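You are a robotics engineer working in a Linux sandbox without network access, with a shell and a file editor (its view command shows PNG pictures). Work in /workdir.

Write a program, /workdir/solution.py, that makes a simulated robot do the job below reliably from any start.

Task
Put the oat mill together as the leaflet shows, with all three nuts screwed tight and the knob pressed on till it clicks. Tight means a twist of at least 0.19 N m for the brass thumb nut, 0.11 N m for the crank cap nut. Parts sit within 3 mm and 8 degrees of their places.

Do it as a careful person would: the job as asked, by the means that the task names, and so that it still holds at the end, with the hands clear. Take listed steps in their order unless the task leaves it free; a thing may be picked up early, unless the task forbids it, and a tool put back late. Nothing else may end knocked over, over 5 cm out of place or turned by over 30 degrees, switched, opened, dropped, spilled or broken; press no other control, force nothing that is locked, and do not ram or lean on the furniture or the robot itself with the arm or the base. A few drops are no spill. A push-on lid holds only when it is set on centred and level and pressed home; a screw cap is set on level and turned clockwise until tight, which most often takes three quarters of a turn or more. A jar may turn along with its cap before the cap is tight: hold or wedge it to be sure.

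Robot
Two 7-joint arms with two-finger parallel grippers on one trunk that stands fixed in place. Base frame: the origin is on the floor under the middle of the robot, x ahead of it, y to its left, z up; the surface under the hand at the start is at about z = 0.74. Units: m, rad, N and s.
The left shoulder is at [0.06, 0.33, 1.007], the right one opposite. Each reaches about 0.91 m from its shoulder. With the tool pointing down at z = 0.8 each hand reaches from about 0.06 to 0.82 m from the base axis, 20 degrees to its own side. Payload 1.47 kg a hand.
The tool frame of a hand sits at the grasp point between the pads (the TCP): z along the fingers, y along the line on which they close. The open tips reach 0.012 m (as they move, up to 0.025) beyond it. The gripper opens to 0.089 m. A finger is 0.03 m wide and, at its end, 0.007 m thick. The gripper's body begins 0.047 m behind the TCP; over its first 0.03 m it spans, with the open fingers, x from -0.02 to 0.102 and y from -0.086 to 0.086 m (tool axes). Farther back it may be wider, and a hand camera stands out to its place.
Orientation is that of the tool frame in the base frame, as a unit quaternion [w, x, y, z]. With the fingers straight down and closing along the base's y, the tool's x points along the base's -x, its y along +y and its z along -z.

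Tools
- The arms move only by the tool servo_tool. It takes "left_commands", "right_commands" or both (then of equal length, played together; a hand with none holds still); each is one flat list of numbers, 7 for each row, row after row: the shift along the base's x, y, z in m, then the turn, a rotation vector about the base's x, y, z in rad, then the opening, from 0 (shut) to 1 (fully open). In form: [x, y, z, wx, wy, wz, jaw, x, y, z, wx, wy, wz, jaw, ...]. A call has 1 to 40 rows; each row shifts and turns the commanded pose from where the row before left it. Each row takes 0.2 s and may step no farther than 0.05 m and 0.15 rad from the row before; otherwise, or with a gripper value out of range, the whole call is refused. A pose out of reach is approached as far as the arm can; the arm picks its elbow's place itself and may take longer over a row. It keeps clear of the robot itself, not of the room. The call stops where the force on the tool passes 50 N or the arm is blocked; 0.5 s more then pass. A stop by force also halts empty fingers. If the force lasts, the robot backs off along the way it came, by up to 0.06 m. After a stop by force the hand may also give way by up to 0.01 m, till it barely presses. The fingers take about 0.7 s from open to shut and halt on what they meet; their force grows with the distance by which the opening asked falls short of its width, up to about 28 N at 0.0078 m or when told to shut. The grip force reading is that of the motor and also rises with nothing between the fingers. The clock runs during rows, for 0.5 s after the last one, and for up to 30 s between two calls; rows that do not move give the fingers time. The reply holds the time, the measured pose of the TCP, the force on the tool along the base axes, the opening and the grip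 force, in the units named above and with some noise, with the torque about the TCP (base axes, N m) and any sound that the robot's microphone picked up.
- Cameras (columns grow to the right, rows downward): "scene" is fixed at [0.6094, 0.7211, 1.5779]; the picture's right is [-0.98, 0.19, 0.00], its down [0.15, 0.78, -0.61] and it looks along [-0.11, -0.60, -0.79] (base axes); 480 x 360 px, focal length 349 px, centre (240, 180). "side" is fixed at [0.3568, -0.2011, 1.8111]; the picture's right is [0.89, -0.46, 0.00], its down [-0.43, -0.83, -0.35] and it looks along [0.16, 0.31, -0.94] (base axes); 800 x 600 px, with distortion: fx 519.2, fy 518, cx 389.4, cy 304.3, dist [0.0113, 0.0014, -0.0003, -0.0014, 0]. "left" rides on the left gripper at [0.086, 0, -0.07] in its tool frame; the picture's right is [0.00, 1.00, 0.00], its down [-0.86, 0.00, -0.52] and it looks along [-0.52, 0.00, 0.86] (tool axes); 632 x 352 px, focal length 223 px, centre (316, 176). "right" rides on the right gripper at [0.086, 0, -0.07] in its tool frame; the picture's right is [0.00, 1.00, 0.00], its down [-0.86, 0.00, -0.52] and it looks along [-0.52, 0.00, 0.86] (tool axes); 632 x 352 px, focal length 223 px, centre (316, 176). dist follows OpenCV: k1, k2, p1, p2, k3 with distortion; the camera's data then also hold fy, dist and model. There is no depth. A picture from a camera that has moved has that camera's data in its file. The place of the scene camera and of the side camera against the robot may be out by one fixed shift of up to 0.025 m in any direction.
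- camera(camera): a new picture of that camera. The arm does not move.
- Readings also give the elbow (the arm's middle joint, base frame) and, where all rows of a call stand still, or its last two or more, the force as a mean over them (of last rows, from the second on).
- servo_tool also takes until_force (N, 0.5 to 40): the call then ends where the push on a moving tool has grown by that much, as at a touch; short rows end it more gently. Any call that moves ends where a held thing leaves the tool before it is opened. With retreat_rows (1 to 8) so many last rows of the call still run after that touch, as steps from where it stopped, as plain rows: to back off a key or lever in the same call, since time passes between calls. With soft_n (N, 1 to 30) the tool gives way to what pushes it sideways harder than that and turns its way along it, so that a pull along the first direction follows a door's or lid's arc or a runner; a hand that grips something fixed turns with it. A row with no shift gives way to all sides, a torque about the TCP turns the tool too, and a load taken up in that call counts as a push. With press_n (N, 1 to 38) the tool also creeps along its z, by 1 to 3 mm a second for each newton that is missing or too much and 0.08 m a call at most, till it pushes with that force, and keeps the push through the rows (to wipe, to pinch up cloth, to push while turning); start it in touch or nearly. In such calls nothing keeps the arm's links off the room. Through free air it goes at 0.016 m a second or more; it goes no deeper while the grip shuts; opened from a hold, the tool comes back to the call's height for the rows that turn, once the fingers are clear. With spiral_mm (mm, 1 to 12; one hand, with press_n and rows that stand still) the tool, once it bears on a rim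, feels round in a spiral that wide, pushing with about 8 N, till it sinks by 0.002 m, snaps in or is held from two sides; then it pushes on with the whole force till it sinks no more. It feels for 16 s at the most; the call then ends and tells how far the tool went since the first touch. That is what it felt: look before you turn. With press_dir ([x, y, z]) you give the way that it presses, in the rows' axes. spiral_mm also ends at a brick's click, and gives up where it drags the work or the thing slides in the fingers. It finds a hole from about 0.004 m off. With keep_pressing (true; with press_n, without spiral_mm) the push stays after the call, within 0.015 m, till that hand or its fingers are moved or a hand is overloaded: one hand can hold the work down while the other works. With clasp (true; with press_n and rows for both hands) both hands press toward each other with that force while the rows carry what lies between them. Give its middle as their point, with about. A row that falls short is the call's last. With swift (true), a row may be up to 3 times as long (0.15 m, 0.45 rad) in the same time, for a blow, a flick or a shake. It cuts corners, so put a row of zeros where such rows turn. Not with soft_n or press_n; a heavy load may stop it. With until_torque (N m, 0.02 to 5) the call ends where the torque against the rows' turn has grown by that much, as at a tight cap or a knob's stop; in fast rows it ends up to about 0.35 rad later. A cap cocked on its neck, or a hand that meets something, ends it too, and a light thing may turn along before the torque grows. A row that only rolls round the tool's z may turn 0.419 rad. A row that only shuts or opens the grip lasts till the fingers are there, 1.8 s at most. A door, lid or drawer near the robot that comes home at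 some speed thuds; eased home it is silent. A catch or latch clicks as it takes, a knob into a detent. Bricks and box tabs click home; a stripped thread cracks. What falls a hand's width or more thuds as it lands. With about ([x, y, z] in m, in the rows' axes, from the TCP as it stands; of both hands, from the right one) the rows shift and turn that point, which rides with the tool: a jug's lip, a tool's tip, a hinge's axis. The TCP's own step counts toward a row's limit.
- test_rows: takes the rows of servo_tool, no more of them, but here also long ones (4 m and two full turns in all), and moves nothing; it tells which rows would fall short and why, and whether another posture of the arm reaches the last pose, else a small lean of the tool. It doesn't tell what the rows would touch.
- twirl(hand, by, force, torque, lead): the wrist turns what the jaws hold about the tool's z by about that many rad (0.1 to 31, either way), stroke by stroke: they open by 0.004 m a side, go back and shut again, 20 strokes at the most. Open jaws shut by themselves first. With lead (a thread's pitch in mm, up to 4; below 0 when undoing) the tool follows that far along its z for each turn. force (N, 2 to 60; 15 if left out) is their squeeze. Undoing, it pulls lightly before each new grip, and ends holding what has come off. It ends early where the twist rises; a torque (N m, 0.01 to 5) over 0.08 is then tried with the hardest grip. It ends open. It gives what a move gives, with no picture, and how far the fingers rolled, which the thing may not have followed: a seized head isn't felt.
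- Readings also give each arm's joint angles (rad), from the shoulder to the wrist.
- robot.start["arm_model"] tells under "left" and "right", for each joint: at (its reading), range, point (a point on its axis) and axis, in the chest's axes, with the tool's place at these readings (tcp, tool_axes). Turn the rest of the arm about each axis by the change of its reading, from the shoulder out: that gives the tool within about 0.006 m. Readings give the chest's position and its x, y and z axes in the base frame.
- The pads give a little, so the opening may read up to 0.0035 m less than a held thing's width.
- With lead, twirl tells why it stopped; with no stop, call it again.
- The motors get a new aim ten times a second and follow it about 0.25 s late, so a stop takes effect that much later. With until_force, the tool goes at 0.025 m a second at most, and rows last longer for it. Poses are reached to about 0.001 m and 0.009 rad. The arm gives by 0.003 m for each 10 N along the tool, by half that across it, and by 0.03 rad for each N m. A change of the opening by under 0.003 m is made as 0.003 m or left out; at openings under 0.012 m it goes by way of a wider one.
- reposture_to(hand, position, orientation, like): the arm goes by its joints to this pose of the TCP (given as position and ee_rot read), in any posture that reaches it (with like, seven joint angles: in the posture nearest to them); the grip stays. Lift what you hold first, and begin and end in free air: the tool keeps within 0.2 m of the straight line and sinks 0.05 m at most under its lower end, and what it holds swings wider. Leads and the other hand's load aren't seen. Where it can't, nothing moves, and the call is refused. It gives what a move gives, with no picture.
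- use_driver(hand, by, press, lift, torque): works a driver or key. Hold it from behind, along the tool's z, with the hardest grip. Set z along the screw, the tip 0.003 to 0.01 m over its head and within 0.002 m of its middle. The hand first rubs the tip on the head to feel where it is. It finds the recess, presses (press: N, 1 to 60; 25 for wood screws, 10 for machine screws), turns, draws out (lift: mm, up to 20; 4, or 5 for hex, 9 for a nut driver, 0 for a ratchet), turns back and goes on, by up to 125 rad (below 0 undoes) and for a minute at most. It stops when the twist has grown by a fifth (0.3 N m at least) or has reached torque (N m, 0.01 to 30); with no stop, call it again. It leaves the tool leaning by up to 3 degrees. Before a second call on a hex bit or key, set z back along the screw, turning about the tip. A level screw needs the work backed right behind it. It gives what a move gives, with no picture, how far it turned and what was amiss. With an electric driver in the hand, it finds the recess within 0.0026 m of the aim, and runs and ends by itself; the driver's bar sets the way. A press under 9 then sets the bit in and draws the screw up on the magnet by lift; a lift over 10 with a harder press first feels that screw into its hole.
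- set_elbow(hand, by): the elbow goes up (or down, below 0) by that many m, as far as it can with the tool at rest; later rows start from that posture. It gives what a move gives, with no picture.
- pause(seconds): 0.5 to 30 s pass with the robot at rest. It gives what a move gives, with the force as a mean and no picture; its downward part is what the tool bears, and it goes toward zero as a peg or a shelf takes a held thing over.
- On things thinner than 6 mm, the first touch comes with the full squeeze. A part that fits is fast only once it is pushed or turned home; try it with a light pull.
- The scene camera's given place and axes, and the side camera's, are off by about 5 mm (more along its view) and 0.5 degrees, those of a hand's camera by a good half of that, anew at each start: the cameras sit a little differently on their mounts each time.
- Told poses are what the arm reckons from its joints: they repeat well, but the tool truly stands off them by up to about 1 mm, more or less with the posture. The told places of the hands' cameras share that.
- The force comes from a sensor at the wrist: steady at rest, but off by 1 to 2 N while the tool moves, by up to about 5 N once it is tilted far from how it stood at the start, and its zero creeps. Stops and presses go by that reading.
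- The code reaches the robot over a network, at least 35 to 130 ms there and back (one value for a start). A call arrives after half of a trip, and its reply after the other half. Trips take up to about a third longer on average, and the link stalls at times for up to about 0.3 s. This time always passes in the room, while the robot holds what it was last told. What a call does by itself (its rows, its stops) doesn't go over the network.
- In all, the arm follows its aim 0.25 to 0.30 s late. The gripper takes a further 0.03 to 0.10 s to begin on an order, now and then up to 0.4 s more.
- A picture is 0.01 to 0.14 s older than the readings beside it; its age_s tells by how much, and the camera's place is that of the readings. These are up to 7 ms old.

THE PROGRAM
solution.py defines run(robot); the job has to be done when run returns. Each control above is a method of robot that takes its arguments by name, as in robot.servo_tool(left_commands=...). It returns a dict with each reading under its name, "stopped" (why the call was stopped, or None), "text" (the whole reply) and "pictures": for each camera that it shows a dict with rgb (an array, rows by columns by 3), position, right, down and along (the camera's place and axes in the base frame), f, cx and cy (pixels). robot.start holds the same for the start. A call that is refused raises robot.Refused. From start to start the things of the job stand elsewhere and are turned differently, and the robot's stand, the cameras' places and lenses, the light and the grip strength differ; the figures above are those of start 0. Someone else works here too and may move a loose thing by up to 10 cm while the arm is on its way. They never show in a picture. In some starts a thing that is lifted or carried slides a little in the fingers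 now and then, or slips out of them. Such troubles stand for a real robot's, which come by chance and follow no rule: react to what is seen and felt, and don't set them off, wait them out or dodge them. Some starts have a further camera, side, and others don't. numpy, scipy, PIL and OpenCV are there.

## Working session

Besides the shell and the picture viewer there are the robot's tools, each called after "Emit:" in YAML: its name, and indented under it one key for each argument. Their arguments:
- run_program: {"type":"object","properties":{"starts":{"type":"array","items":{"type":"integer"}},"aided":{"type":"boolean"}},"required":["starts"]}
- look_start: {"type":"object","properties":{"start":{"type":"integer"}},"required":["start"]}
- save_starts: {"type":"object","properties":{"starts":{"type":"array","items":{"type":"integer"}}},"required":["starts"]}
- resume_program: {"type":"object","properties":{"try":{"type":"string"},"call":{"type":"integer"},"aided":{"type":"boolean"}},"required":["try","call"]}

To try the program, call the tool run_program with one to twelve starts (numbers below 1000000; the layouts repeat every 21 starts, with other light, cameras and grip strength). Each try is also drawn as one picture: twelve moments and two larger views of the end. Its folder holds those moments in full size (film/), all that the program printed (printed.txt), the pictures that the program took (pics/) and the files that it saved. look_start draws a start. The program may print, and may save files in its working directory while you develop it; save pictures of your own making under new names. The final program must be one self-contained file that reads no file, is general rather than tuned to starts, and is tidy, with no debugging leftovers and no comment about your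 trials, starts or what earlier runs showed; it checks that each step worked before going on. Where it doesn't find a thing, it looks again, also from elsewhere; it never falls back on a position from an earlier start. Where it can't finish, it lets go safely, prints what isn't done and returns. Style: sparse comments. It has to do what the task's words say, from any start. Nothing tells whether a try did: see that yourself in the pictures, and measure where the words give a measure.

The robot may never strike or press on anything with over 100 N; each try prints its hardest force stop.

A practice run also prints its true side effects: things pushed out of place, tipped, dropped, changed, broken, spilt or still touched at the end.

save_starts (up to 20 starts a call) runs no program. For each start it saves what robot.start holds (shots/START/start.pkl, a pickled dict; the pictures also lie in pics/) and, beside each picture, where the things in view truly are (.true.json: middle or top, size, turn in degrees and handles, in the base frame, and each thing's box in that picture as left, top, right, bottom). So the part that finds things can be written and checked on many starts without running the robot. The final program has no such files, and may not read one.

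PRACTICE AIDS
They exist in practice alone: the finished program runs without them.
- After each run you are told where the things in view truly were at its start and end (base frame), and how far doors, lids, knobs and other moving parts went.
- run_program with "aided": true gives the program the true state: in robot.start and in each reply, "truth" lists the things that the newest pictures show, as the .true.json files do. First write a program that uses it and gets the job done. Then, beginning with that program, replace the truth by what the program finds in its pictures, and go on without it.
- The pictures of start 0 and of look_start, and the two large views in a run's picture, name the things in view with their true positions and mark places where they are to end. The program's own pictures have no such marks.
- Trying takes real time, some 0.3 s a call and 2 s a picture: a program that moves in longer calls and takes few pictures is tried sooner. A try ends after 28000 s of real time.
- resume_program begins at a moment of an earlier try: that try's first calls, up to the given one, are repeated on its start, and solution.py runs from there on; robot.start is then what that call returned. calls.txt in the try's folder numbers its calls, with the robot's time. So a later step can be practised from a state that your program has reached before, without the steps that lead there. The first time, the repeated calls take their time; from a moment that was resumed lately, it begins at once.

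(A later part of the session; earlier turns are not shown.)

```bash
cd /workdir; cat src/70_plan.py src/80_job.py
```

```text
# Choosing grasps

PITCHES = np.r_[-35:40:5, 40:100:10] * DEG
ROOMY, TIGHT = 7 * MM, 1.5 * MM
SPREADS = (16 * MM, 7 * MM)
RELEASE = 9 * MM
LIFT = 30 * MM
FAIR = 7.5

Plan = collections.namedtuple("Plan", "cost arm grip grasp spread")


def purchase(grip, grasp):
    """Length in millimetres over which the pads bear on the part."""
    tip = fingertip(grip.width)
    middle = apply(grasp, tip * EZ)[0]
    best = 0
    for x in middle + np.arange(-12, 13, 4) * MM if len(grip.offsets) > 1 else [0]:
        on_pad = apply(inv(grasp), x * EX + spread(grip.low, grip.high, 0.5)[:, None] * EZ * MM)
        inset = np.minimum(15 * MM - abs(on_pad[:, 0]), 19 * MM - abs(tip - 19 * MM - on_pad[:, 2]))
        best = max(best, 0.5 * (inset / (4 * MM)).clip(0, 1).sum())
    return best


@functools.lru_cache(None)
def grasps(grip):
    """Tool poses in the grip's frame with their costs, the best first."""
    found = []
    tip = fingertip(grip.width)
    heights = np.arange(max(grip.low - 5, grip.high - 25), grip.high + 6, 1.5)
    for pitch, x, aside, z in itertools.product(PITCHES, grip.offsets, (0, -4, 4, -8, 8), heights):
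        if aside and len(grip.offsets) > 1:
            continue
        grasp = frame(np.array([x + aside, 0, z]) * MM, DOWN @ rot(pitch * EY)) @ frame(-tip * EZ)
        hold = purchase(grip, grasp)
        if hold > 3:
            weakness = 6 / min(hold, 16) + 5 / (1 + min(purchase(grip, shifted(grasp, 6 * MM * EZ)), 16))
            found.append((weakness + abs(x) / 50 + abs(aside) / 25 + 0.3 * abs(pitch) + 0.2 * (pitch < 0), grasp))
    return sorted(found, key=lambda entry: entry[0])


class Site:
    """Where a hand takes or leaves a part: prices tool poses by reach and by room."""

    def __init__(self, bench, pose, rise, without=None):
        self.bench, self.pose, self.rise = bench, pose, rise
        points = bench.obstacles(without)
        self.points = points[norm(points - pose[:3, 3]) < 0.4]

    def costs(self, arms, Ts, boxes):
        costs = np.array([np.maximum(arm.strain(Ts), arm.strain(shifted(Ts, self.rise * EZ))) for arm in arms])
        possible = np.isfinite(costs).any(0)
        gaps = self.bench.gaps(Ts[possible], boxes, self.points, ROOMY)
        costs[:, possible] += np.where(gaps > TIGHT, 4 * (1 - gaps / ROOMY) ** 3, np.inf)
        return costs

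    def choose(self, arms, Ts, boxes):
        """The arm and the index of the tool pose that suit best."""
        costs = self.costs(arms, Ts, boxes)
        if not np.isfinite(costs).any():
            raise Trouble("the hand cannot get there")
        a, k = np.unravel_index(costs.argmin(), costs.shape)
        return arms[a], k


def plan_grasp(arms, shape, grip, source, target, from_below=False):
    """The best grasp that suits both sites; its cost is infinite if there is none."""
    width, yaws = grip.width, grip.yaws
    fits = abs(wrap(yaws[:, None] - yaws, (shape.period or DEG) if grip is shape.grip else 2 * np.pi)) < DEG
    sides = grip.frame @ spin(yaws) @ turned(np.eye(4), from_below * np.pi * EY, (grip.low + grip.high) / 2 * MM * EZ)
    best = Plan(np.inf, None, grip, None, None)
    for cost, grasp in grasps(grip):
        if cost > best.cost:
            break
        spun = sides @ grasp
        tilts = sum(np.pi - lean(site.pose @ spun).max() for site in (source, target))
        if cost + tilts ** 2 / 2 > best.cost:
            continue
        leaving = target.costs(arms, target.pose @ spun, swept_boxes(width, width + RELEASE))
        costs = cost + np.where(fits, leaving[:, None], np.inf).min(2)
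        keep = costs.min(0) < best.cost
        keep[keep] = box_gaps(spun[keep], hand_boxes(width + 3 * MM), shape.skin, MM) > 0
        spun, costs = spun[keep], costs[:, keep]
        for narrow, opening in enumerate(SPREADS if keep.any() else ()):
            total = costs + 0.5 * narrow + source.costs(arms, source.pose @ spun, swept_boxes(width, width + opening))
            a, k = np.unravel_index(total.argmin(), total.shape)
            if total[a, k] < best.cost:
                best = Plan(total[a, k], arms[a], grip, spun[k], opening)
    return best


def rough_grips(thing):
    """Grips across the thing's middle as it lies; good enough to move it to a better place."""
    ways = heading(circle(5)[:36])
    points = thing.skin - thing.centre
    along, across = points @ ways.T, points @ np.cross(EZ, ways).T
    low, high = (pick(np.where(abs(across) < 0.016, along, np.nan), axis=0) for pick in (np.nanmin, np.nanmax))
    axis = thing.pose[:3, 0 if thing.shape.long else 2]
    for k in round(bearing(axis) / DEG / 5) + np.array([0, 18]):
        width, middle = (high - low)[k % 36], (high + low)[k % 36] / 2
        if width < 0.075:
            at = frame(thing.centre + middle * ways[k % 36], spin(bearing(ways[k % 36])))
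            yield Grip(width / MM, -6, 3, (0, 180), at=inv(thing.pose) @ at)


def rests(shape, lying):
    """Turns in which to set the shape down, upright or on its side."""
    tilt = (90 if lying else 15 if shape is CRANK else 0) * DEG
    return spin(circle(60) if lying else np.arange(0, shape.period or 1, 60 * DEG) + np.pi / 2) @ frame(R=rot(tilt * EY))


def resting_site(bench, thing, spot, turn):
    T = frame(spot, turn) @ frame(-thing.shape.centre)
    return Site(bench, shifted(T, (spot - apply(T, thing.shape.skin).min(0)) * EZ), LIFT, thing)


def plan_fetch(bench, arms, shape, target_without):
    """How to take a loose thing of this shape: the plan, the thing, its pose, and a site if it must be set down first."""
    sources = [(thing, Site(bench, T, LIFT, thing)) for thing in bench.loose if thing.shape is shape
               for T in (thing.pose, reversed_pose(shape, thing.pose))[:1 + (shape in REVERSIBLE and lean(thing.pose) > 1)]]
    best = min(((plan_grasp(arms, shape, shape.grip, source, target_without(thing)), thing, source.pose, None)
                for thing, source in sources), key=lambda option: option[0].cost)
    for thing, source in sources:
        overturned = lean(source.pose) > 115 * DEG
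        grip = PIN_GRIP if shape is CRANK and lean(source.pose) > 1 and not overturned else shape.grip
        moves = [(grip, rests(shape, overturned), overturned)] + [(rough, [source.pose], False) for rough in rough_grips(thing)]
        for grip, turns, from_below in moves:
            if best[0].cost < FAIR or plan_grasp(arms, shape, grip, source, source, from_below).arm is None:
                continue
            for spot in bench.free_spots(shape.radius, 3):
                for site in (resting_site(bench, thing, spot, turn) for turn in turns if best[0].cost >= FAIR):
                    plan = plan_grasp(arms, shape, grip, source, site, from_below)
                    if plan.arm and not from_below:
                        onward = plan_grasp(arms, shape, shape.grip, site, target_without(thing)).cost
                        plan = plan._replace(cost=(FAIR + max(plan.cost, min(onward, 5 * FAIR))) / 2)
                    if plan.cost < best[0].cost - 0.5:
                        best = plan, thing, source.pose, site
                if best[0].cost < 1.5 * FAIR:
                    break
    return best


def upright_axes(pose):
    """Axes in the tool frame: across the held part, along the closing line, and along the part."""
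    z = pose[:3, 2]
    x = unit(np.cross(EY, z))
    return np.c_[x, np.cross(z, x), z]


def squared(grip, pose):
    """The part's pose in the tool frame once the pads have centred and straightened it."""
    pose = pose @ grip.frame
    pads = apply(inv(pose), 0.017 * EZ)
    pivot = apply(pose, [pads[0] * (len(grip.offsets) > 1), 0, np.clip(pads[2], grip.low * MM, grip.high * MM)])
    closing = bearing(pose[1, :3])
    if grip.flat:
        closing -= min(wrap(closing - np.pi / 2 - grip.yaws), key=abs)
    return shifted(turned(pose, swing(pose[:3, :3] @ heading(closing), EY), pivot), -pivot[1] * EY) @ inv(grip.frame)


# Handling parts

# Lookouts of the left hand: ahead of the mill and to its left (m); yaw, pitch and roll (degrees).
LOOKOUTS = [(-0.15, 0.4, 0, 0, 0), (-0.15, 0.26, 150, 0, 0), (-0.15, 0.13, -80, 0, -20), (-0.15, 0, -150, 0, 0),
            (-0.08, 0.03, -150, -22, 0), (-0.05, 0, -90, 20, 0), (0, 0.02, -30, 0, 0), (-0.03, 0.04, 80, 0, 20),
            (-0.08, 0.1, 150, -22, 0), (0, 0.16, 90, 20, 0), (0, 0.3, 150, 0, 0), (0, 0.4, 80, 0, 0), (0, 0.36, -80, 0, 0)]


def lookouts(arm, mill, height):
    for ahead, aside, yaw, pitch, roll in LOOKOUTS:
        p = np.array([mill[0] + ahead, mill[1] + arm.sign * aside, height])
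        T = upright_tool(p, bearing(p - arm.shoulder) + arm.sign * yaw * DEG)
        yield arm.drawn_in(T @ frame(R=rot(np.array([arm.sign * roll, pitch, 0]) * DEG)))


class Hands:
    """Moves both arms about the bench, looks for things, takes them and sets them down."""

    def __init__(self, robot, parts):
        self.robot, self.parts = robot, parts
        self.arms = [Arm(robot, side) for side in ("left", "right")]
        self.bench = None

    def route(self, arm, goal):
        """Two poses over the arm's start and its goal, with a clear way through them."""
        boxes = arm.boxes()
        points = np.concatenate([self.bench.obstacles()] + [other.skin() for other in self.arms if other is not arm])

        def clear(path, margin):
            return self.bench.gaps(path, boxes, points, max(margin, 0) + MM).min() >= margin

        ends = np.array([arm.pose, goal])
        margins = self.bench.gaps(ends, boxes, points, 5 * MM) - 3 * MM
        margins[margins < -2 * MM] = -np.inf
        for margin in (25 * MM, 10 * MM):
            for height in np.arange(ends[:, 2, 3].min(), self.bench.table + 0.42, 0.025):
                over = [arm.drawn_in(shifted(T, max(height - T[2, 3], 0) * EZ)) for T in ends]
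                if (arm.reaches(over[1][None])[0] and clear(arm.sweep(*over), margin)
                        and all(clear(line(end, T, 0.01), least) for end, T, least in zip(ends, over, margins))):
                    return over
        raise Trouble("there is no clear way for the hand")

    def with_room(self, arm, T):
        """T, raised and drawn in as far as it takes for the hand to stand free; None if that does not help."""
        Ts = np.array([arm.drawn_in(shifted(T, rise * EZ)) for rise in np.arange(0, 0.25, 0.015)])
        free = arm.reaches(Ts) & (self.bench.gaps(Ts, arm.boxes(), self.bench.obstacles(), 0.012) > 0.01)
        return Ts[np.argmax(free)] if free.any() else None

    def travel(self, arm, goal):
        for other in self.arms:
            if other is not arm and goal is not arm.parking and not other.steadying:
                self.park(other)
        first, second = self.route(arm, goal)
        direct = is_near(first, second, 0.12) and norm(rotvec(first @ inv(second))) < 0.1
        for go, T in ((arm.move, first), (arm.move if direct else arm.reposture, second), (arm.move, goal)):
            if not is_near(arm.aim, T, 0.3 * MM) and go(T):
                raise Trouble("the arm was stopped on its way")

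    def park(self, arm):
        if not is_near(arm.pose, arm.parking, 0.02):
            self.travel(arm, arm.parking)

    def views_from(self, arm, poses):
        views = []
        for T in poses:
            T = self.with_room(arm, T)
            if T is not None:
                self.travel(arm, T)
                views.append(arm.look())
        return views

    def side_views(self, arm, T):
        return self.views_from(arm, [T @ frame(side * EY) for side in (-0.05, 0.05)])

    def views_round(self, point):
        arm = min(self.arms, key=lambda arm: norm(arm.shoulder - point))
        arm.open(FULL_OPENING)
        yaws = bearing(point - arm.shoulder) + np.array([-150, -90, -30, 30, 90, 150]) * DEG
        return self.views_from(arm, upright_tool(point + 0.06 * heading(yaws) + 0.17 * EZ, yaws))

    def missing(self):
        known = self.bench.loose + self.bench.fitted + [arm.held for arm in self.arms if arm.held]
        return list((collections.Counter(self.parts) - collections.Counter(thing.shape for thing in known)).elements())

    def survey(self):
        for arm in self.arms:
            arm.reposture(arm.parking)
        mill = spot_base([*self.robot.start["pictures"].values(), self.robot.camera(camera="scene")["pictures"]["scene"]])
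        views, cloud = [], []
        for arm in self.arms:
            own = []
            for T in lookouts(arm, MIDDLE_OF_REACH if mill is None else mill, TABLE_HEIGHT + 0.28):
                with contextlib.suppress(Trouble):
                    arm.reposture(T)
                    arm.rest(1)
                    own.append(arm.look())
            arm.reposture(arm.parking)
            cloud.append(calibrate(own))
            views += own
        mill = spot_base([view.picture for view in views])
        if mill is None:
            raise Trouble("the mill's base is not in sight")
        self.bench = Bench(views, np.concatenate(cloud), mill)
        search = Search(self.bench, views)
        search.find(self.parts, ROUNDS)
        self.bench.scenery = np.r_[self.bench.scenery, search.strangers()]

    def is_gone(self, thing, views):
        """Whether the pictures show the thing's place well enough to tell that it is no longer there."""
        shape, others = thing.shape, self.bench.around(thing, 0.15)
        views = [view for view in views if norm(view.eye - thing.centre) < 0.45
                 and len(view.edges(shape, thing.pose, others)[0]) > 0.5 * len(shape.edges(apply(inv(thing.pose), view.eye))[0])]
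        if not views:
            return False
        T = refine(shape, thing.pose, views, leeway((1, 1, 0.3), 0.5), (2, 1.5, 1), others)
        return clearness(shape, T, views, others) < 0.5 or not is_near(T, thing.pose, 6 * MM)

    def take_stock(self, views, rounds):
        self.bench.loose = [thing for thing in self.bench.loose if not self.is_gone(thing, views)]
        if self.missing() and views:
            Search(self.bench, views).find(self.missing(), rounds)

    def look_near(self, point):
        self.take_stock(self.views_round(np.r_[point[:2], self.bench.table]), ROUNDS[:3])

    def look_everywhere(self):
        views = []
        for arm in self.arms:
            arm.open(FULL_OPENING)
            views += self.views_from(arm, lookouts(arm, self.bench.base.centre, self.bench.table + 0.28))
        self.take_stock(views, ROUNDS)

    def pick(self, thing, plan):
        arm, shape, bench = plan.arm, thing.shape, self.bench
        level = lean(thing.pose) < 0.5 * DEG and shape is not CRANK
        stiffness = leeway((5, 5, 0.1), (0.1, 0.1, 3)) if level else leeway((4, 4, 0.7), 3)
        before = self.with_room(arm, thing.pose @ plan.grasp @ frame(-0.06 * EZ))
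        if before is None:
            raise Trouble(f"there is no room over the {shape.name}")
        arm.open(FULL_OPENING if not level else plan.grip.width + plan.spread)
        views = [] if level else self.side_views(arm, before)
        arm.open(plan.grip.width + plan.spread)
        self.travel(arm, before)
        views.append(arm.look())
        for other in bench.loose:
            if norm(other.centre - thing.centre) < 0.15 and self.is_gone(other, views):
                bench.loose.remove(other)
                self.look_near(other.centre)
                raise Trouble(f"the {other.shape.name} has been moved")
        thing.pose = refine(shape, thing.pose, views, stiffness, others=bench.around(thing))
        grasp = thing.pose @ plan.grasp
        arm.move(grasp @ frame(-0.04 * EZ), rest=0)
        blocked = arm.move(grasp, step=4 * MM, until_force=6)
        if not blocked:
            thing.pose = refine(shape, thing.pose, views + [arm.look()], stiffness, (2, 1.5, 1, 1), bench.around(thing))
            arm.open(0)
        if blocked or abs(arm.width + MM - plan.grip.width) > 3.5 * MM:
            arm.open(plan.grip.width + plan.spread)
            arm.move(grasp @ frame(-0.04 * EZ), step=8 * MM)
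            bench.loose.remove(thing)
            self.look_near(thing.centre)
            raise Trouble(f"the fingers missed the {shape.name}")
        bench.loose.remove(thing)
        arm.held, arm.grip = Thing(shape, squared(plan.grip, inv(arm.pose) @ thing.pose)), plan.grip
        arm.move(shifted(arm.aim, LIFT * EZ), step=6 * MM)
        self.check_load(arm, [arm.look()], 0.2 if level else 1)

    def check_load(self, arm, views, pitch=0.2):
        """Corrects where the part sits in the fingers and returns how far it has slid."""
        held, views = arm.held, [view.from_tool() for view in views]
        down = unit(-arm.pose[2, :3] * [1, 0, 1])
        slide = max(np.arange(0, 16) * MM,
                    key=lambda by: agreement(held.shape, shifted(held.pose, by * down), views) - 0.04 * (by > 0))
        stiffness = leeway((0.3, 0.5, 1.5 if slide else 0.2), (0.1, pitch, 0.1 if arm.grip.flat else 2), upright_axes(held.pose))
        held.pose = refine(held.shape, shifted(held.pose, slide * down), views, stiffness, (2, 1.5, 1, 1),
                           pivot=apply(inv(held.pose), 0.017 * EZ))
        return slide

    def best_turn(self, arm, site):
        """The turn about its own axis with which the held part is best left at the site."""
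        options = spin(circle(arm.held.shape.period / DEG or 5))
        boxes = swept_boxes(arm.grip.width, arm.grip.width + RELEASE)
        return options[site.choose([arm], site.pose @ options @ inv(arm.held.pose), boxes)[1]]

    def let_go(self, arm):
        thing, arm.held = arm.load, None
        arm.open(arm.grip.width + RELEASE)
        arm.move(shifted(arm.aim, LIFT * EZ), step=8 * MM)
        return thing

    def set_down(self, arm, sites):
        for site in sites:
            with contextlib.suppress(Trouble):
                pose = site.pose @ self.best_turn(arm, site)
                break
        else:
            raise Trouble(f"there is no place for the {arm.held.shape.name}")
        self.travel(arm, shifted(pose, 0.02 * EZ) @ inv(arm.held.pose))
        self.check_load(arm, [arm.look()])
        arm.move(shifted(pose, -4 * MM * EZ) @ inv(arm.held.pose), step=1.5 * MM, until_force=3)
        thing = self.let_go(arm)
        if lean(thing.pose) < 5 * DEG:
            self.bench.loose.append(Thing(thing.shape, self.bench.levelled(thing.shape, thing.pose)))
        else:
            self.look_near(thing.centre)

    def put_aside(self, arm):
        upright, lying = (resting_sites(self.bench, arm.held, side) for side in (False, True))
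        self.set_down(arm, itertools.chain(*((lying, upright) if arm.held.shape is AXLE else (upright, lying))))
```

```bash
cd /workdir; cat src/90_mill.py; cat dev/hook.py dev/d1.py
```

```text
# The mill

Step = collections.namedtuple("Step", "shape x seat lips torque", defaults=(None,))
Step.__doc__ = "A part's place in the mill (mm), and the heights at which it meets other parts on its way down."

ROD_TOP, AXLE_TOP, HEX_TOP = (BASE, 168), (AXLE, 189), (AXLE, 178)
LEAFLET = [Step(CUP, 0, 20, [(BASE, 23)]),
           Step(SIEVE, 0, 51, [(CUP, 57)]),
           Step(POST, -ROD_X, 20, [ROD_TOP]),
           Step(POST, ROD_X, 20, [ROD_TOP]),
           Step(DECK, 0, 76, [ROD_TOP]),
           Step(AXLE, 0, 76, [(DECK, 88)]),
           Step(CONE, 0, 91, [AXLE_TOP, HEX_TOP]),
           Step(RING, 0, 88, [AXLE_TOP, (DECK, 96)]),
           Step(HOPPER, 0, 96, [AXLE_TOP, (RING, 110)]),
           Step(POST, -ROD_X, 88, [ROD_TOP]),
           Step(POST, ROD_X, 88, [ROD_TOP]),
           Step(BRIDGE, 0, 144, [AXLE_TOP, HEX_TOP, ROD_TOP]),
           Step(NUT, -ROD_X, 156, [ROD_TOP], 0.19),
           Step(NUT, ROD_X, 156, [ROD_TOP], 0.19),
           Step(CRANK, 0, 156, [AXLE_TOP, HEX_TOP]),
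           Step(CAP, 0, 180, [(CRANK, 189)], 0.11),
           Step(KNOB, PIN_X, 180, [(CRANK, 195)])]
THREAD = 6.4
TORQUE_RESERVE = 1.45
PLAY = {AXLE: leeway((1, 1, 0.1), (1, 1, 0.3)), CRANK: leeway((2, 2, 0.2), (1, 1, 5))}


def probes(keyed):
    """Sideways shifts (m) and twists (rad) to try where a part has caught on a rim, the likeliest first."""
    shifts = [0 * EX] + [0.7 * MM * ring * way for ring in (1, 2, 3) for way in heading(circle(60 / ring))]
    options = itertools.product(shifts, np.array([0, -1, 1, -2, 2]) * keyed if keyed else [0])
    return sorted(options, key=lambda option: np.hypot(norm(option[0]) / MM, 0.8 * option[1] / (keyed or 1)))[1:45]


class Job(Hands):
    def __init__(self, robot):
        super().__init__(robot, [step.shape for step in LEAFLET])
        self.done = 0

    def mate(self, shape):
        return next(thing for thing in (self.bench.base, *self.bench.fitted) if thing.shape is shape)

    def place_at(self, step, lip, height):
        """Pose of the part at this height in the mill when it is in line with the lip."""
        base, mate = self.bench.base.pose, self.mate(lip[0]).pose
        spot = apply(mate, [step.x * MM, 0, base[2, 3] + lip[1] * MM - mate[2, 3]])
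        yaw = bearing(base[:3, 0])
        if step.shape is not BRIDGE:
            yaw += wrap(bearing(mate[:3, 0]) - yaw, lip[0].period or 1e-6)
        return frame(np.r_[spot[:2], base[2, 3] + height * MM], spin(yaw))

    def resting(self, step):
        """Height at which the part comes to rest without being turned."""
        return step.seat + THREAD * bool(step.torque)

    def site(self, step, without=None):
        height = self.resting(step)
        return Site(self.bench, self.place_at(step, step.lips[-1], height), (step.lips[0][1] + 12 - height) * MM, without)

    def height(self, thing):
        return (thing.pose[2, 3] - self.bench.base.pose[2, 3]) / MM

    def locate(self, thing, views):
        stiffness = PLAY.get(thing.shape, leeway((2, 2, 0.02), (0.02, 0.02, 1)))
        thing.pose = refine(thing.shape, thing.pose, views, stiffness, others=self.bench.around(thing), pivot=0 * EZ)

    def fetch(self, step):
        for _ in range(4):
            if not any(thing.shape is step.shape for thing in self.bench.loose):
                self.look_everywhere()
            if not any(thing.shape is step.shape for thing in self.bench.loose):
                raise Trouble(f"the {step.shape.name} is nowhere to be seen")
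            plan, thing, pose, site = plan_fetch(self.bench, self.arms, step.shape, functools.partial(self.site, step))
            if plan.arm is None:
                self.bench.loose.remove(thing)
                self.look_near(thing.centre)
                raise Trouble(f"the {step.shape.name} cannot be taken as it lies")
            thing.pose = pose
            self.pick(thing, plan)
            if site is None:
                return plan.arm
            self.set_down(plan.arm, [site])
        raise Trouble(f"no good hold on the {step.shape.name}")

    def lower(self, arm, height, pace):
        if self.height(arm.load) > height + 0.5:
            arm.move(shifted(arm.aim, (height - self.height(arm.load)) * MM * EZ), step=pace * MM, rest=2, until_force=4)
        return self.height(arm.load)

    def sink(self, arm, height, enough, pace, keyed=0):
        """Lowers the held part; where it catches too high, feels for the way on."""
        while self.lower(arm, height, pace) > enough:
            if self.check_load(arm, [arm.look()]) > 1.5 * MM:
                continue
            caught, free, axis = self.height(arm.load), shifted(arm.pose, 1.5 * MM * EZ), arm.load.pose[:3, 3]
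            for shift, twist in probes(keyed):
                arm.move(shifted(arm.aim, (free - arm.aim)[2, 3] * EZ), rest=0)
                if not arm.move(shifted(turned(free, twist * EZ, axis), shift), step=4 * MM, rest=0, until_force=4):
                    if self.lower(arm, caught - 3.5, 1.2) < caught - 1.8:
                        break
            else:
                arm.move(free)
                raise Trouble(f"the {arm.held.shape.name} does not go in")

    def insert(self, arm, step):
        turn, resting = self.best_turn(arm, self.site(step)), self.resting(step)

        def tool(lip, height):
            return self.place_at(step, lip, height) @ turn @ inv(arm.held.pose)

        first = step.lips[0]
        views = self.side_views(arm, tool(first, first[1] + 20))
        if views:
            self.check_load(arm, views[-1:])
            self.locate(self.mate(first[0]), views)
        self.travel(arm, tool(first, first[1] + 12))
        for lip, below in zip(step.lips, [lip[1] + 3 for lip in step.lips[1:]] + [resting + 3]):
            self.sink(arm, lip[1] + 12, lip[1] + 14, 5)
            views.append(arm.look())
            self.check_load(arm, views[-1:])
            self.locate(self.mate(lip[0]), views)
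            arm.move(tool(lip, self.height(arm.load)), step=4 * MM, rest=0)
            keyed = 13 if lip is HEX_TOP and step.shape is not BRIDGE else 2 if step.shape is RING else 0.5 * step.shape.long
            through = max(lip[1] - 15, below)
            self.sink(arm, through, through + 1.5, 1.5, keyed * DEG)
        self.sink(arm, resting + 8, resting + 10, 5)
        self.sink(arm, resting - 3, resting + (1.5 if step.shape is CAP else 2.2), 1.2)
        self.let_go(arm)
        thing = Thing(step.shape, self.place_at(step, step.lips[-1], resting) @ turn)
        self.bench.fitted.append(thing)
        if self.is_gone(thing, [arm.look()]) and self.is_gone(thing, self.views_round(thing.centre)):
            self.bench.fitted.remove(thing)
            raise Trouble(f"the {step.shape.name} did not stay in its place")

    def steady_crank(self, arm, wrench):
        """Takes the crank by its pin, from outside the room that the other hand needs for turning."""
        crank = self.mate(CRANK)
        site = Site(self.bench, crank.pose, 0.01, crank)
        rims = [(norm(abs(box[:, :2]).max(0)) + 0.015) * way + z * EZ for box in hand_boxes(CAP.grip.width + RELEASE)
                for z in np.arange(*box[:, 2], 0.01) for way in heading(circle(5))]
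        site.points = np.r_[site.points, apply(shifted(wrench, -THREAD * MM * EZ), rims)]
        plan = plan_grasp([arm], CRANK, PIN_GRIP, site, site)
        if plan.arm is None:
            raise Trouble("the crank cannot be held")
        arm.open(PIN_GRIP.width + plan.spread)
        self.travel(arm, crank.pose @ plan.grasp @ frame(-0.03 * EZ))
        self.locate(crank, [arm.look()])
        arm.steadying = True
        arm.move(crank.pose @ plan.grasp, step=4 * MM, until_force=5)
        arm.open(0)
        if not 1.5 * MM < arm.width < 9 * MM:
            raise Trouble("the fingers missed the crank's pin")
        askew = wrap(bearing(self.bench.base.pose[:3, 0]) - bearing(crank.pose[:3, 0])) * EZ
        arm.move(turned(arm.aim, askew, crank.pose[:3, 3]), step=3 * MM, until_force=6)
        crank.pose = turned(crank.pose, askew, crank.pose[:3, 3])

    def release_crank(self):
        for arm, other in itertools.permutations(self.arms):
            if arm.steadying:
                self.park(other)
                arm.open(0.02)
                arm.move(arm.aim @ frame(-0.03 * EZ), step=8 * MM)
                arm.steadying = False

    def screw(self, step, nut):
        grip = nut.shape.grip
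        over = nut.pose[:3, 3] + ((grip.low + 1.5) * MM + fingertip(grip.width)) * EZ
        arm = min(self.arms, key=lambda arm: norm(over - arm.shoulder))
        wrenches = {arm: upright_tool(over, bearing(over - arm.shoulder) + circle(30)) for arm in self.arms}
        if nut.shape is CAP and self.arms[0].reaches(wrenches[self.arms[0]]).any():
            arm = self.arms[0]
        _, k = Site(self.bench, nut.pose, 0.015, nut).choose([arm], wrenches[arm], hand_boxes(grip.width + RELEASE))
        grasp = inv(nut.pose) @ wrenches[arm][k]
        if nut.shape is CAP:
            self.steady_crank(next(other for other in self.arms if other is not arm), nut.pose @ grasp)
        arm.open(grip.width + 14 * MM)
        self.travel(arm, shifted(nut.pose @ grasp, 0.015 * EZ))
        self.locate(nut, [arm.look()])
        arm.move(nut.pose @ grasp, step=3 * MM, until_force=5)
        start, stopped = arm.pose, ""
        for _ in range(6):
            stopped = stopped or arm.call("twirl", hand=arm.side, by=25, lead=1, torque=step.torque * TORQUE_RESERVE)
        nut.pose = shifted(nut.pose, (arm.pose - start)[2, 3] * EZ)
        arm.aim = arm.pose
        arm.open(grip.width + 14 * MM)
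        arm.move(shifted(arm.aim, 0.02 * EZ), step=8 * MM)
        gone = self.is_gone(nut, [arm.look()])
        self.release_crank()
        if "torque asked" not in stopped or gone or abs(self.height(nut) - step.seat) > 2.5:
            raise Trouble(f"the {nut.shape.name} is not tight")

    def press(self, knob):
        """Presses the knob on with the shut fingers, harder and harder until it clicks."""
        top = apply(knob.pose, KNOB.height * EZ)
        Ts = np.concatenate([upright_tool(top, circle(15)) @ frame(R=rot(pitch * EY)) for pitch in (0, 0.15)]) @ frame(-fingertip(0) * EZ)
        arm, k = Site(self.bench, knob.pose, 0.04, knob).choose(self.arms, Ts, hand_boxes(0))
        arm.open(0)
        self.travel(arm, shifted(Ts[k], 0.012 * EZ))
        touched = arm.move(shifted(Ts[k], -6 * MM * EZ), step=1.2 * MM, until_force=3)
        for force in (8, 14, 19, 24, 29, 34, 38, 38):
            if touched and not self.clicked():
                arm.rest(6, press_n=force, press_dir=[0, 0, -1])
        arm.move(shifted(arm.aim, 0.06 * EZ), step=8 * MM)
        arm.aim = arm.pose
        if not self.clicked():
            raise Trouble("the knob has not clicked")

    def clicked(self):
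        return any(sound in arm.heard for arm in self.arms for sound in ("snap", "click"))

    def recover(self, step):
        """Empties the hands and finds out what has become of a part that slipped."""
        self.release_crank()
        for arm in self.arms:
            if arm.held:
                self.put_aside(arm)
            if arm.lost:
                lost, arm.lost = arm.lost, None
                self.look_near(lost.centre)

    def fit(self, step):
        self.recover(step)
        if len(self.bench.fitted) == self.done:
            arm = self.fetch(step)
            for each in self.arms:
                each.heard = ""
            self.insert(arm, step)
        if step.torque:
            self.screw(step, self.bench.fitted[-1])
        if step.shape is KNOB:
            self.press(self.bench.fitted[-1])
        self.done += 1

    def withdraw(self):
        self.release_crank()
        for arm in self.arms:
            if arm.held:
                self.put_aside(arm)
            self.park(arm)


def persist(action, tries):
    for _ in range(tries - 1):
        try:
            return action()
        except Trouble as trouble:
            print(f"Trying again: {trouble}.")
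    return action()


def run(robot):
    job = Job(robot)
    try:
        persist(job.survey, 2)
        for step in LEAFLET:
            persist(functools.partial(job.fit, step), 6)
        print("The mill is assembled.")
    except Trouble as trouble:
        print(f"Stopped: {trouble}. Not done: {', '.join(step.shape.name for step in LEAFLET[job.done:])}.")
    if job.bench:
        with contextlib.suppress(Trouble):
            persist(job.withdraw, 3)


import pickle,time,traceback,sys
np.set_printoptions(suppress=True,precision=2,linewidth=170)
LOG=open('log.txt','w');VIEWS=[];CALLS=[0]
def log(*a): LOG.write(" ".join(map(str,a))+"\n");LOG.flush()
class Spy:
    def __init__(s,r): s.r=r;s.start=r.start;s.Refused=r.Refused
    def __getattr__(s,n):
        def f(**k):
            CALLS[0]+=1
            r=getattr(s.r,n)(**k)
            if n=='camera': return r
            h=k.get('hand') or ('left' if 'left_commands' in k else 'right')
            rows=np.reshape(k.get(h+'_commands',[]),(-1,7))
            o={a:b for a,b in k.items() if a not in('hand','position','orientation','like',h+'_commands')}
            ex={a:b for a,b in r.items() if not a.startswith(('left_','right_','chest')) and a not in('text','t','pictures','truth','stops so far') and 'joints allow' not in a and not a.startswith('stopped in') and b is not None}
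            if 'stopped' in ex: ex['stopped']=ex['stopped'].replace('; the commanded pose is now the measured one','').replace('the force on the tool changed by as much as was asked','touch')
            more=[l for l in r['text'].split('\n') if l.strip() and l.split(':')[0] not in r]
            log(f"  #{CALLS[0]} {r['t']:.0f}s {h[0]} {n[:5]}",*([len(rows),(rows[:,:3].sum(0)*1e3).round(1)] if len(rows) else []),o or '','->',(np.array(r[h+'_position'])*1e3).round(1),'F',np.round(r.get(h+'_mean force',r[h+'_contact_force']),1),'w%.1f'%(r[h+'_width']*1e3),ex or '',more or '')
            return r
        return f
def spy(cls,name,after=None,before=None):
    g=isinstance(cls,dict);f=cls[name] if g else getattr(cls,name)
    def w(*a,**k):
        if before: before(*a,**k)
        r=f(*a,**k)
        if after: after(r,*a,**k)
        return r
    if g: cls[name]=w
    else: setattr(cls,name,w)
def _look(v,a):
    v.n=len(VIEWS);v.call=CALLS[0];VIEWS.append(dict(v.picture,side=a.side,tag='',width=a.width,tool=a.pose,call=CALLS[0],held=a.held and (a.held.shape.name,a.held.pose)))
spy(Arm,'look',_look)
FITS=[]
def _ref(T,sh,T0,views,*a,**k):
    who=sys._getframe(2).f_code.co_name
    if who in QUIET or not views: return
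    d=inv(T0)@T
    log(f'  fit{len(FITS)} {who} {sh.name} v{[v.n for v in views]}',pp(T),'moved',((apply(T,sh.centre)-apply(T0,sh.centre))*1e3).round(1),(rotvec(T@inv(T0))/DEG).round(1),'ag %.2f'%agreement(sh,T,views[-1:],k.get('others',())))
    im=overlay(views[-1],[(sh,T)],240,k.get('others',()));cv2.putText(im,f'{len(FITS)} {who}',(2,12),0,.45,(255,0,0),1);FITS.append(im)
QUIET=set();REF=refine
spy(globals(),'refine',_ref)
def dump():
    for v in VIEWS: v['rgb']=cv2.imencode('.png',np.uint8(v['rgb']))[1]
    pickle.dump(VIEWS,open('views.pkl','wb'));pickle.dump([cv2.imencode('.jpg',f)[1] for f in FITS],open('fits.pkl','wb'))

QUIET|={'match','find_base','find_board','is_gone'}
print=lambda *a: log('PRINT',*a)
T0=time.process_time()
def _plan(r,*a):
    p,th,pose,site=r;log(f'PLAN {th.shape.name} {pp(pose)} cost {p.cost:.1f}',p.arm and p.arm.side,p.arm and f'pitch {180-lean(p.grasp)/DEG:.0f} w {p.grip.width*1e3:.0f}+{p.spread*1e3:.0f}','VIA '+pp(site.pose) if site else '',f'cpu {time.process_time()-T0:.0f}')
spy(globals(),'plan_fetch',_plan)
def _state(J,st):
    log('STEP',J.done,st.shape.name,'call',CALLS[0]);save_state(J)
def save_state(J):
    class Pk(pickle.Pickler):
        def persistent_id(s,o): return o.name if isinstance(o,Shape) else o.__name__ if any(o is c for c in(Thing,Bench,Camera)) else None
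    with open(f'state{CALLS[0]}.pkl','wb') as o: Pk(o).dump((J.bench,J.done,[(a.camera,a.aim,a.jaw,a.held,a.lost) for a in J.arms],J.robot.start['arm_model']))
spy(Job,'fit',before=_state)
def _gone(r,J,th,views):
    others=J.bench.around(th,.15);sh=th.shape
    vs=[v for v in views if norm(v.eye-th.centre)<.45 and len(v.edges(sh,th.pose,others)[0])>.5*len(sh.edges(apply(inv(th.pose),v.eye))[0])]
    if vs:
        T=REF(sh,th.pose,vs,leeway((1,1,.3),.5),(2,1.5,1),others);log('  GONE' if r else '  here',sh.name,sys._getframe(2).f_code.co_name,[v.n for v in vs],'%.2f %.1f'%(clearness(sh,T,vs,others),norm((T-th.pose)[:3,3])*1e3),f'fit{len(FITS)}' if r else '')
        if r: FITS.append(overlay(vs[-1],[(sh,T)],240,others,half=sh.radius*1.5))
spy(Hands,'is_gone',_gone)
def _found(r,S,shapes,rounds): log('FOUND',len(S.views),'views;',[(k[0].name,k[1],round(float(v[0]),2)) for k,v in S.tried.items() if v[0]>.5] if len(shapes)<5 else '',[(t.shape.name,pp(t.pose)) for t in S.bench.loose if t.shape in shapes])
spy(Search,'find',_found)
spy(Job,'sink',lambda r,J,a,h,e,*x: log(f'  sunk {a.held.shape.name} {J.height(a.load):.1f} for {h}'))
spy(Hands,'check_load',lambda r,J,a,*x: r and log(f'  SLID {a.held.shape.name} {r*1e3:.0f}'))
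spy(globals(),'probes',lambda r,k: log('  PROBING'))
_run=run
def run(robot):
    try: _run(Spy(robot))
    except Exception: log(traceback.format_exc())
    log('END cpu',time.process_time()-T0,'calls',CALLS[0]);dump()
```

```bash
cd /workdir; cat dev/ed.py dev/draw.py dev/lib.py dev/common.py dev/p1.py dev/f2.py dev/fits.py dev/vs.py; grep -v '^  [#fh]' runs/021_start23/log.txt | cut -c1-260 | tail -70
```

```text
def sub(p,*prs):
    import glob
    p=glob.glob('/workdir/src/'+p+'*')[0] if p[0].isdigit() else p
    s=open(p).read()
    for a,b in zip(prs[::2],prs[1::2]):
        assert a in s,(p,a); s=s.replace(a,b)
    open(p,'w').write(s)
def overlay(view,things,n=300,others=(),half=None,about=None):
    sh,T=things[0]
    X=apply(T,sh.centre) if about is None else about; half=half or sh.radius*1.15
    P=view.pose;a=unit(X-P[:3,3]);r=unit(-P[:3,0]+a*(a@P[:3,0]));d=np.cross(a,r);D=norm(X-P[:3,3])
    g=np.linspace(-half,half,n);U,W=np.meshgrid(g,g)
    im=sample(view.rgb,view.pixels(X+U[...,None]*r+W[...,None]*d),cv2.INTER_CUBIC).copy()
    for k,(sh,T) in enumerate(things):
        q=view.edges(sh,T,others)[0]-P[:3,3]
        for u,v in zip((q@r)/(q@a)*D,(q@d)/(q@a)*D):
            if max(abs(u),abs(v))<half: cv2.circle(im,(int((u/half+1)/2*(n-1)*16),int((v/half+1)/2*(n-1)*16)),9,[(0,255,255),(255,0,255)][min(k,1)],-1,cv2.LINE_AA,4)
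    return im
def pp(T): return f'[{T[0,3]*1e3:.1f} {T[1,3]*1e3:.1f} {T[2,3]*1e3:.1f} yaw {bearing(T[:3,0])/DEG:.1f} lean {lean(T)/DEG:.1f}@{bearing(T[:3,2])/DEG:.0f}]'
from common import *
import time
exec(compile(''.join(open(f).read() for f in sorted(glob.glob('/workdir/src/*.py'))),'solution','exec'))
exec(open('/workdir/dev/draw.py').read())
NAMES={'flour cup':CUP,'flour sieve':SIEVE,'spacer post':POST,'burr deck':DECK,'mill axle':AXLE,'cone burr':CONE,'ring burr':RING,'mill hopper':HOPPER,'mill bridge':BRIDGE,'mill crank':CRANK,'brass thumb nut':NUT,'crank cap nut':CAP,'knob':KNOB}
def mkviews(V):
    C={h:Camera() for h in('left','right')}
    for v in V: C[v['side']].mounts.append(inv(v['tool'])@told_pose(v))
    out=[]
    for v in V:
        w=View(v,C[v['side']],v['width']);w.tag=v['tag'];w.side=v['side'];out.append(w)
    return out,C
def rundir(run,s=None): return glob.glob(f'/workdir/runs/{run:03d}_start{"*" if s is None else s}')[0]
SHAPES={sh.name:sh for sh in [*NAMES.values(),BASE]}
def runviews(run,s=None,cal=None):
    V=pickle.load(open(rundir(run,s)+'/views.pkl','rb'))
    for v in V:
        if v['rgb'].ndim<3: v['rgb']=cv2.imdecode(v['rgb'],1)
    W,C=mkviews(V)
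    for v,w in zip(V,W):
        if v.get('held'): w.load=[Thing(SHAPES[v['held'][0]],v['tool']@v['held'][1])]
        if 'error' in v: C[v['side']].error=v['error']
    for i,w in enumerate(W): w.n=i
    for h,x in (cal or {}).items(): x=np.array(x);C[h].error=frame(x[:3]*MM,rot(x[3:]*DEG))
    return W,C
def vplane(v,O,U,W,ur,vr,s=6,step=5):
    Pp=v.pose;return plane(dict(v.picture,position=Pp[:3,3],right=Pp[:3,0],down=Pp[:3,1],along=Pp[:3,2]),O,U,W,ur,vr,s,step)
def survey(s,run=18):
    CAL=pickle.load(open(f'/workdir/dev/cal{run}.pkl','rb'));V,C=runviews(run,s,{h:CAL[s,h] for h in('left','right')})
    return V[:15]+V[19:36]+V[40:],CAL[s]
def pmap(f,xs):
    import multiprocessing as mp
    cv2.setNumThreads(1)
    with mp.get_context('fork').Pool(2) as p: return p.map(f,xs,1)
def bench(s,run=18):
    f=f'/workdir/dev/cache_b{run}_{s}.pkl';A={sh.name:sh for sh in globals().values() if isinstance(sh,Shape)}
    class Pk(pickle.Pickler):
        def persistent_id(s,o): return o.name if isinstance(o,Shape) else None
    class Un(pickle.Unpickler):
        def persistent_load(s,n): return A[n]
    if not os.path.exists(f):
        V,cloud=survey(s,run)
        with open(f,'wb') as o: Pk(o).dump(Bench(V,cloud,spot_base(start(s)['pictures'].values())))
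    return Un(open(f,'rb')).load()
import os;os.environ["OPENBLAS_NUM_THREADS"]="1"
import json,pickle,glob,numpy as np,cv2
def truth(s):
    out=[]
    for f in sorted(glob.glob(f'/workdir/shots/{s}/pics/*.true.json')):
        for t in json.load(open(f))['things']:
            c=t.get('centre') or t.get('top')
            if not any(o['name']==t['name'] and (o.get('centre') or o.get('top'))==c for o in out): out.append(t)
    return sorted(out,key=lambda t:t['name'])
def start(s): return pickle.load(open(f'/workdir/shots/{s}/start.pkl','rb'))
def save(name,rgb): cv2.imwrite('/workdir/v/'+name+'.png',np.ascontiguousarray(rgb[...,::-1]) if rgb.ndim==3 else rgb)
def grid(ims,n):
    h=max(i.shape[0] for i in ims); w=max(i.shape[1] for i in ims)
    R=(len(ims)+n-1)//n
    o=np.zeros((R*h,n*w,3),np.uint8)
    for k,i in enumerate(ims):
        if i.ndim==2: i=np.dstack([i]*3)
        o[k//n*h:k//n*h+i.shape[0],k%n*w:k%n*w+i.shape[1]]=i
    return o
def L(run,n): return pickle.load(open(glob.glob(f'/workdir/runs/{run:03d}_*/{n}.pkl')[0],'rb'))
def proj(p,X):
    d=np.asarray(X,float)-p['position']; z=d@p['along']
    return np.stack([p['cx']+p['f']*(d@p['right'])/z,p['cy']+p['f']*(d@p['down'])/z],-1)
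def rect(p,X,half=.04,n=400,interp=cv2.INTER_CUBIC):
    """virtual camera looking at X, upright"""
    X=np.array(X,float); a=X-p['position']; D=np.linalg.norm(a); a/=D
    r=-p['right']+a*(a@p['right']); r/=np.linalg.norm(r); d=np.cross(a,r)
    g=np.linspace(-half,half,n); U,V=np.meshgrid(g,g)
    uv=(proj(p,X+U[...,None]*r+V[...,None]*d)-.5).astype(np.float32)
    return cv2.remap(p['rgb'],uv[...,0],uv[...,1],interp)
def ray(p,u,v):
    d=p['along']+p['right']*(u-p['cx'])/p['f']+p['down']*(v-p['cy'])/p['f']; return p['position'],d/np.linalg.norm(d)
def tri(rs):
    A=sum(np.eye(3)-np.outer(d,d) for o,d in rs); b=sum((np.eye(3)-np.outer(d,d))@o for o,d in rs); return np.linalg.solve(A,b)
def onz(p,u,v,z):
    o,d=ray(p,u,v); return o+d*(z-o[2])/d[2]
np.set_printoptions(suppress=True,precision=4,linewidth=170)
def plane(p,O,U,V,ur,vr,s=5,step=10):
    """rectify onto plane O+u*U+v*V (mm), with a grid"""
    u=np.arange(ur[0]*s,ur[1]*s)/s; v=np.arange(vr[0]*s,vr[1]*s)/s; A,B=np.meshgrid(u,v)
    uv=(proj(p,np.array(O)+1e-3*(A[...,None]*np.array(U)+B[...,None]*np.array(V)))-.5).astype(np.float32)
    im=cv2.remap(p['rgb'],uv[...,0],uv[...,1],cv2.INTER_CUBIC); o=im.copy()
    for a in range(int(np.ceil(ur[0]/step))*step,ur[1],step): x=int((a-ur[0])*s); cv2.line(o,(x,0),(x,9999),(0,200,255),1); cv2.putText(im,str(a),(x+1,10),0,.35,(255,0,0),1)
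    for a in range(int(np.ceil(vr[0]/step))*step,vr[1],step): y=int((a-vr[0])*s); cv2.line(o,(0,y),(9999,y),(0,200,255),1); cv2.putText(im,str(a),(0,y-1),0,.35,(255,0,0),1)
    return cv2.addWeighted(im,.75,o,.25,0)
import os
if os.path.exists("/workdir/v/a.png"): os.remove("/workdir/v/a.png")
from lib import *
import sys
RUN=int(sys.argv[1]);R=pickle.load(open(f'found{RUN}.pkl','rb'))
class Rob: pass
def mkjob(s):
    r=Rob();r.start=start(s);J=Job(r);b=J.bench=bench(s,RUN);b.loose=[Thing(SHAPES[x['name']],x['T']) for x in R if x['s']==s]
    for a in J.arms: a.pose=a.aim=a.parking
    return J,b
def job(s):
    J,b=mkjob(s);o=[];t0=time.time()
    for st in LEAFLET:
        t=time.time();p,th,pose,site=plan_fetch(b,J.arms,st.shape,functools.partial(J.site,st));t=time.time()-t
        o.append(f"{st.shape.name.split()[-1][:3] if 'burr' not in st.shape.name[4:] else st.shape.name[:3]} {p.cost:.1f}{p.arm.side[0] if p.arm else ''}{'*' if site else ''}"+(f'({t:.0f}s)' if t>5 else ''))
        b.loose.remove(th);th.pose=J.place_at(st,st.lips[-1],st.seat);b.fitted.append(th)
    print(s,b.base.pose[:2,3].round(2),' '.join(o),flush=True)
if __name__=='__main__': pmap(job,eval(sys.argv[2]))
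from lib import *
import sys
def job(s):
    V,cloud=survey(s,RUN);t=time.time();b=Bench(V,cloud,spot_base([v.picture for v in V]));S=Search(b,V);out=[]
    TR=[(NAMES[t['name']],np.array(t['centre']),t['tilt']) for t in truth(s) if t['name'] in NAMES]
    S.find([st.shape for st in LEAFLET],ROUNDS);TRACE=[(k[0],k[1],*v) for k,v in S.tried.items()];print(len(S.strangers()),end=' ');print(s,round(time.time()-t),len(TRACE),flush=True)
    for x,p,ti in TR:
        if not any(t.shape is x and norm(t.centre-p)<.005 for t in b.loose): print('   MISSED',s,x.name)
    for sh in LOOKS:
        L=[t for t in b.loose if t.shape is sh];n=sum(st.shape is sh for st in LEAFLET);tr=[x for x in TRACE if x[0] is sh]
        if len(L)<n or len(tr)>n+2: print('  ',s,sh.name,len(L),[(x[1],round(float(x[2]),2)) for x in tr if x[2]>.55])
        for th in L+[Thing(sh,max([x for x in tr],key=lambda e:e[2])[3]) for k in range(n-len(L))]:
            T=th.pose;c=th.centre;vs=best_views(V,c,10);fl,col,_=S.probe(apply(T,sh.bulk));ag=agreement(sh,T,vs,b.around(th))
            e=min([(norm(c-p)*1e3,lean(T)/DEG-ti) for x,p,ti in TR if x is sh]+[(999,0)])
            if 4<e[0]<999 and (e[0]<40 or n==1) or e[0]<40 and abs(e[1])>6: print('   ERR',s,sh.name,np.round(e))
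            out.append(dict(s=s,name=sh.name,T=T,ag=ag,fl=fl.mean(),col=np.median(col,0),im=overlay(vs[0],[(sh,T)],90)))
    return out
RUN=int(sys.argv[1]);R=sum(pmap(job,eval(sys.argv[2])),[]);pickle.dump(R,open(f'found{RUN}.pkl','wb'));print()
for sh in LOOKS:
    r=[x for x in R if x['name']==sh.name];P=lambda f,q:np.percentile([f(x) for x in r],q).round(2)
    print(sh.name,'ag',P(lambda x:x['ag'],[0,15,50]),'fl',P(lambda x:x['fl'],[0,15,50]),'col',np.median([x['col'] for x in r],0).round(2),np.std([x['col'] for x in r],0).round(2))
save('a',grid([x['im'] for x in R],17))
import sys
from common import *
d=glob.glob(f'/workdir/runs/{int(sys.argv[1]):03d}_start{sys.argv[2]}')[0]
F=pickle.load(open(d+'/fits.pkl','rb'));ix=eval('np.r_['+sys.argv[3]+']') if len(sys.argv)>3 else range(len(F))
save('a',grid([cv2.imdecode(F[i],1) for i in ix],min(8,len(ix))))
import sys
from common import *
d=glob.glob(f'/workdir/runs/{int(sys.argv[1]):03d}_start{sys.argv[2]}')[0]
F=pickle.load(open(d+'/views.pkl','rb'));ix=eval('np.r_['+sys.argv[3]+']')
save('a',grid([cv2.putText(cv2.imdecode(F[i]['rgb'],1),str(i),(3,15),0,.6,(255,0,0),2) for i in ix],min(3,len(ix))))
  sunk flour sieve 53.7 for 59.0
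  sunk flour sieve 51.9 for 48.0
STEP 2 spacer post call 148
PLAN spacer post [634.0 114.7 749.0 yaw -90.0 lean 0.0@-176] cost 1.5 left pitch 30 w 18+16  cpu 94
  sunk spacer post 180.3 for 180
  sunk spacer post 153.6 for 153
  sunk spacer post 29.2 for 28.0
  sunk spacer post 20.1 for 17.0
STEP 3 spacer post call 177
PLAN spacer post [410.2 62.7 740.0 yaw -180.0 lean 0.0@175] cost 1.5 left pitch 30 w 18+16  cpu 101
  sunk spacer post 180.4 for 180
  sunk spacer post 152.0 for 153
  sunk spacer post 27.3 for 28.0
  sunk spacer post 20.2 for 17.0
STEP 4 burr deck call 206
PLAN burr deck [525.0 -60.1 749.0 yaw 90.1 lean 0.0@-171] cost 3.9 right pitch 0 w 56+16  cpu 110
  sunk burr deck 180.0 for 180
  sunk burr deck 153.6 for 153
  sunk burr deck 83.5 for 84.0
  sunk burr deck 76.1 for 73.0
STEP 5 axle call 237
PLAN axle [682.0 -224.7 750.1 yaw -145.6 lean 0.1@161] cost 0.7 right pitch 0 w 8+16  cpu 112
  sunk axle 99.0 for 100
  sunk axle 79.7 for 79.0
  sunk axle 79.7 for 84.0
  sunk axle 77.3 for 73.0
STEP 6 cone burr call 267
PLAN cone burr [777.4 -197.4 753.1 yaw 50.9 lean 57.4@1] cost 7.1 right pitch 90 w 18+7  cpu 121
  GONE cone burr pick [70, 71, 72] -0.08 0.9 fit42
FOUND 6 views; [('cone burr', 0, 1.29)] [('cone burr', '[796.5 -359.3 740.0 yaw -139.8 lean 0.0@125]')]
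PRINT Trying again: the cone burr has been moved.
STEP 6 cone burr call 298
PLAN cone burr [796.5 -359.3 740.0 yaw -139.8 lean 0.0@125] cost 2.2 right pitch 25 w 18+16  cpu 127
  sunk cone burr 200.9 for 201
  sunk cone burr 181.4 for 181
  sunk cone burr 181.4 for 190
  sunk cone burr 163.8 for 163
  sunk cone burr 98.6 for 99.0
  sunk cone burr 90.5 for 88.0
STEP 7 ring burr call 330
PLAN ring burr [452.0 144.7 749.0 yaw 157.1 lean 0.0@-117] cost 5.5 left pitch 60 w 44+16  cpu 138
  SLID ring burr 2
PRINT Trying again: the robot refused a move (it found no way there; nothing moved).
STEP 7 ring burr call 344
Traceback (most recent call last):
  File "solution.py", line 1914, in run
    try: _run(Spy(robot))
         ~~~~^^^^^^^^^^^^
  File "solution.py", line 1818, in run
    persist(functools.partial(job.fit, step), 6)
    ~~~~~~~^^^^^^^^^^^^^^^^^^^^^^^^^^^^^^^^^^^^^
  File "solution.py", line 1807, in persist
    return action()
  File "solution.py", line 1865, in w
    r=f(*a,**k)
  File "solution.py", line 1784, in fit
    self.recover(step)
    ~~~~~~~~~~~~^^^^^^
  File "solution.py", line 1778, in recover
    self.put_aside(arm)
    ~~~~~~~~~~~~~~^^^^^
  File "solution.py", line 1558, in put_aside
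    upright, lying = (resting_sites(self.bench, arm.held, side) for side in (False, True))
    ^^^^^^^^^^^^^^
  File "solution.py", line 1558, in <genexpr>
    upright, lying = (resting_sites(self.bench, arm.held, side) for side in (False, True))
                      ^^^^^^^^^^^^^
NameError: name 'resting_sites' is not defined. Did you mean: 'resting_site'?

END cpu 138.288053343 calls 344
```

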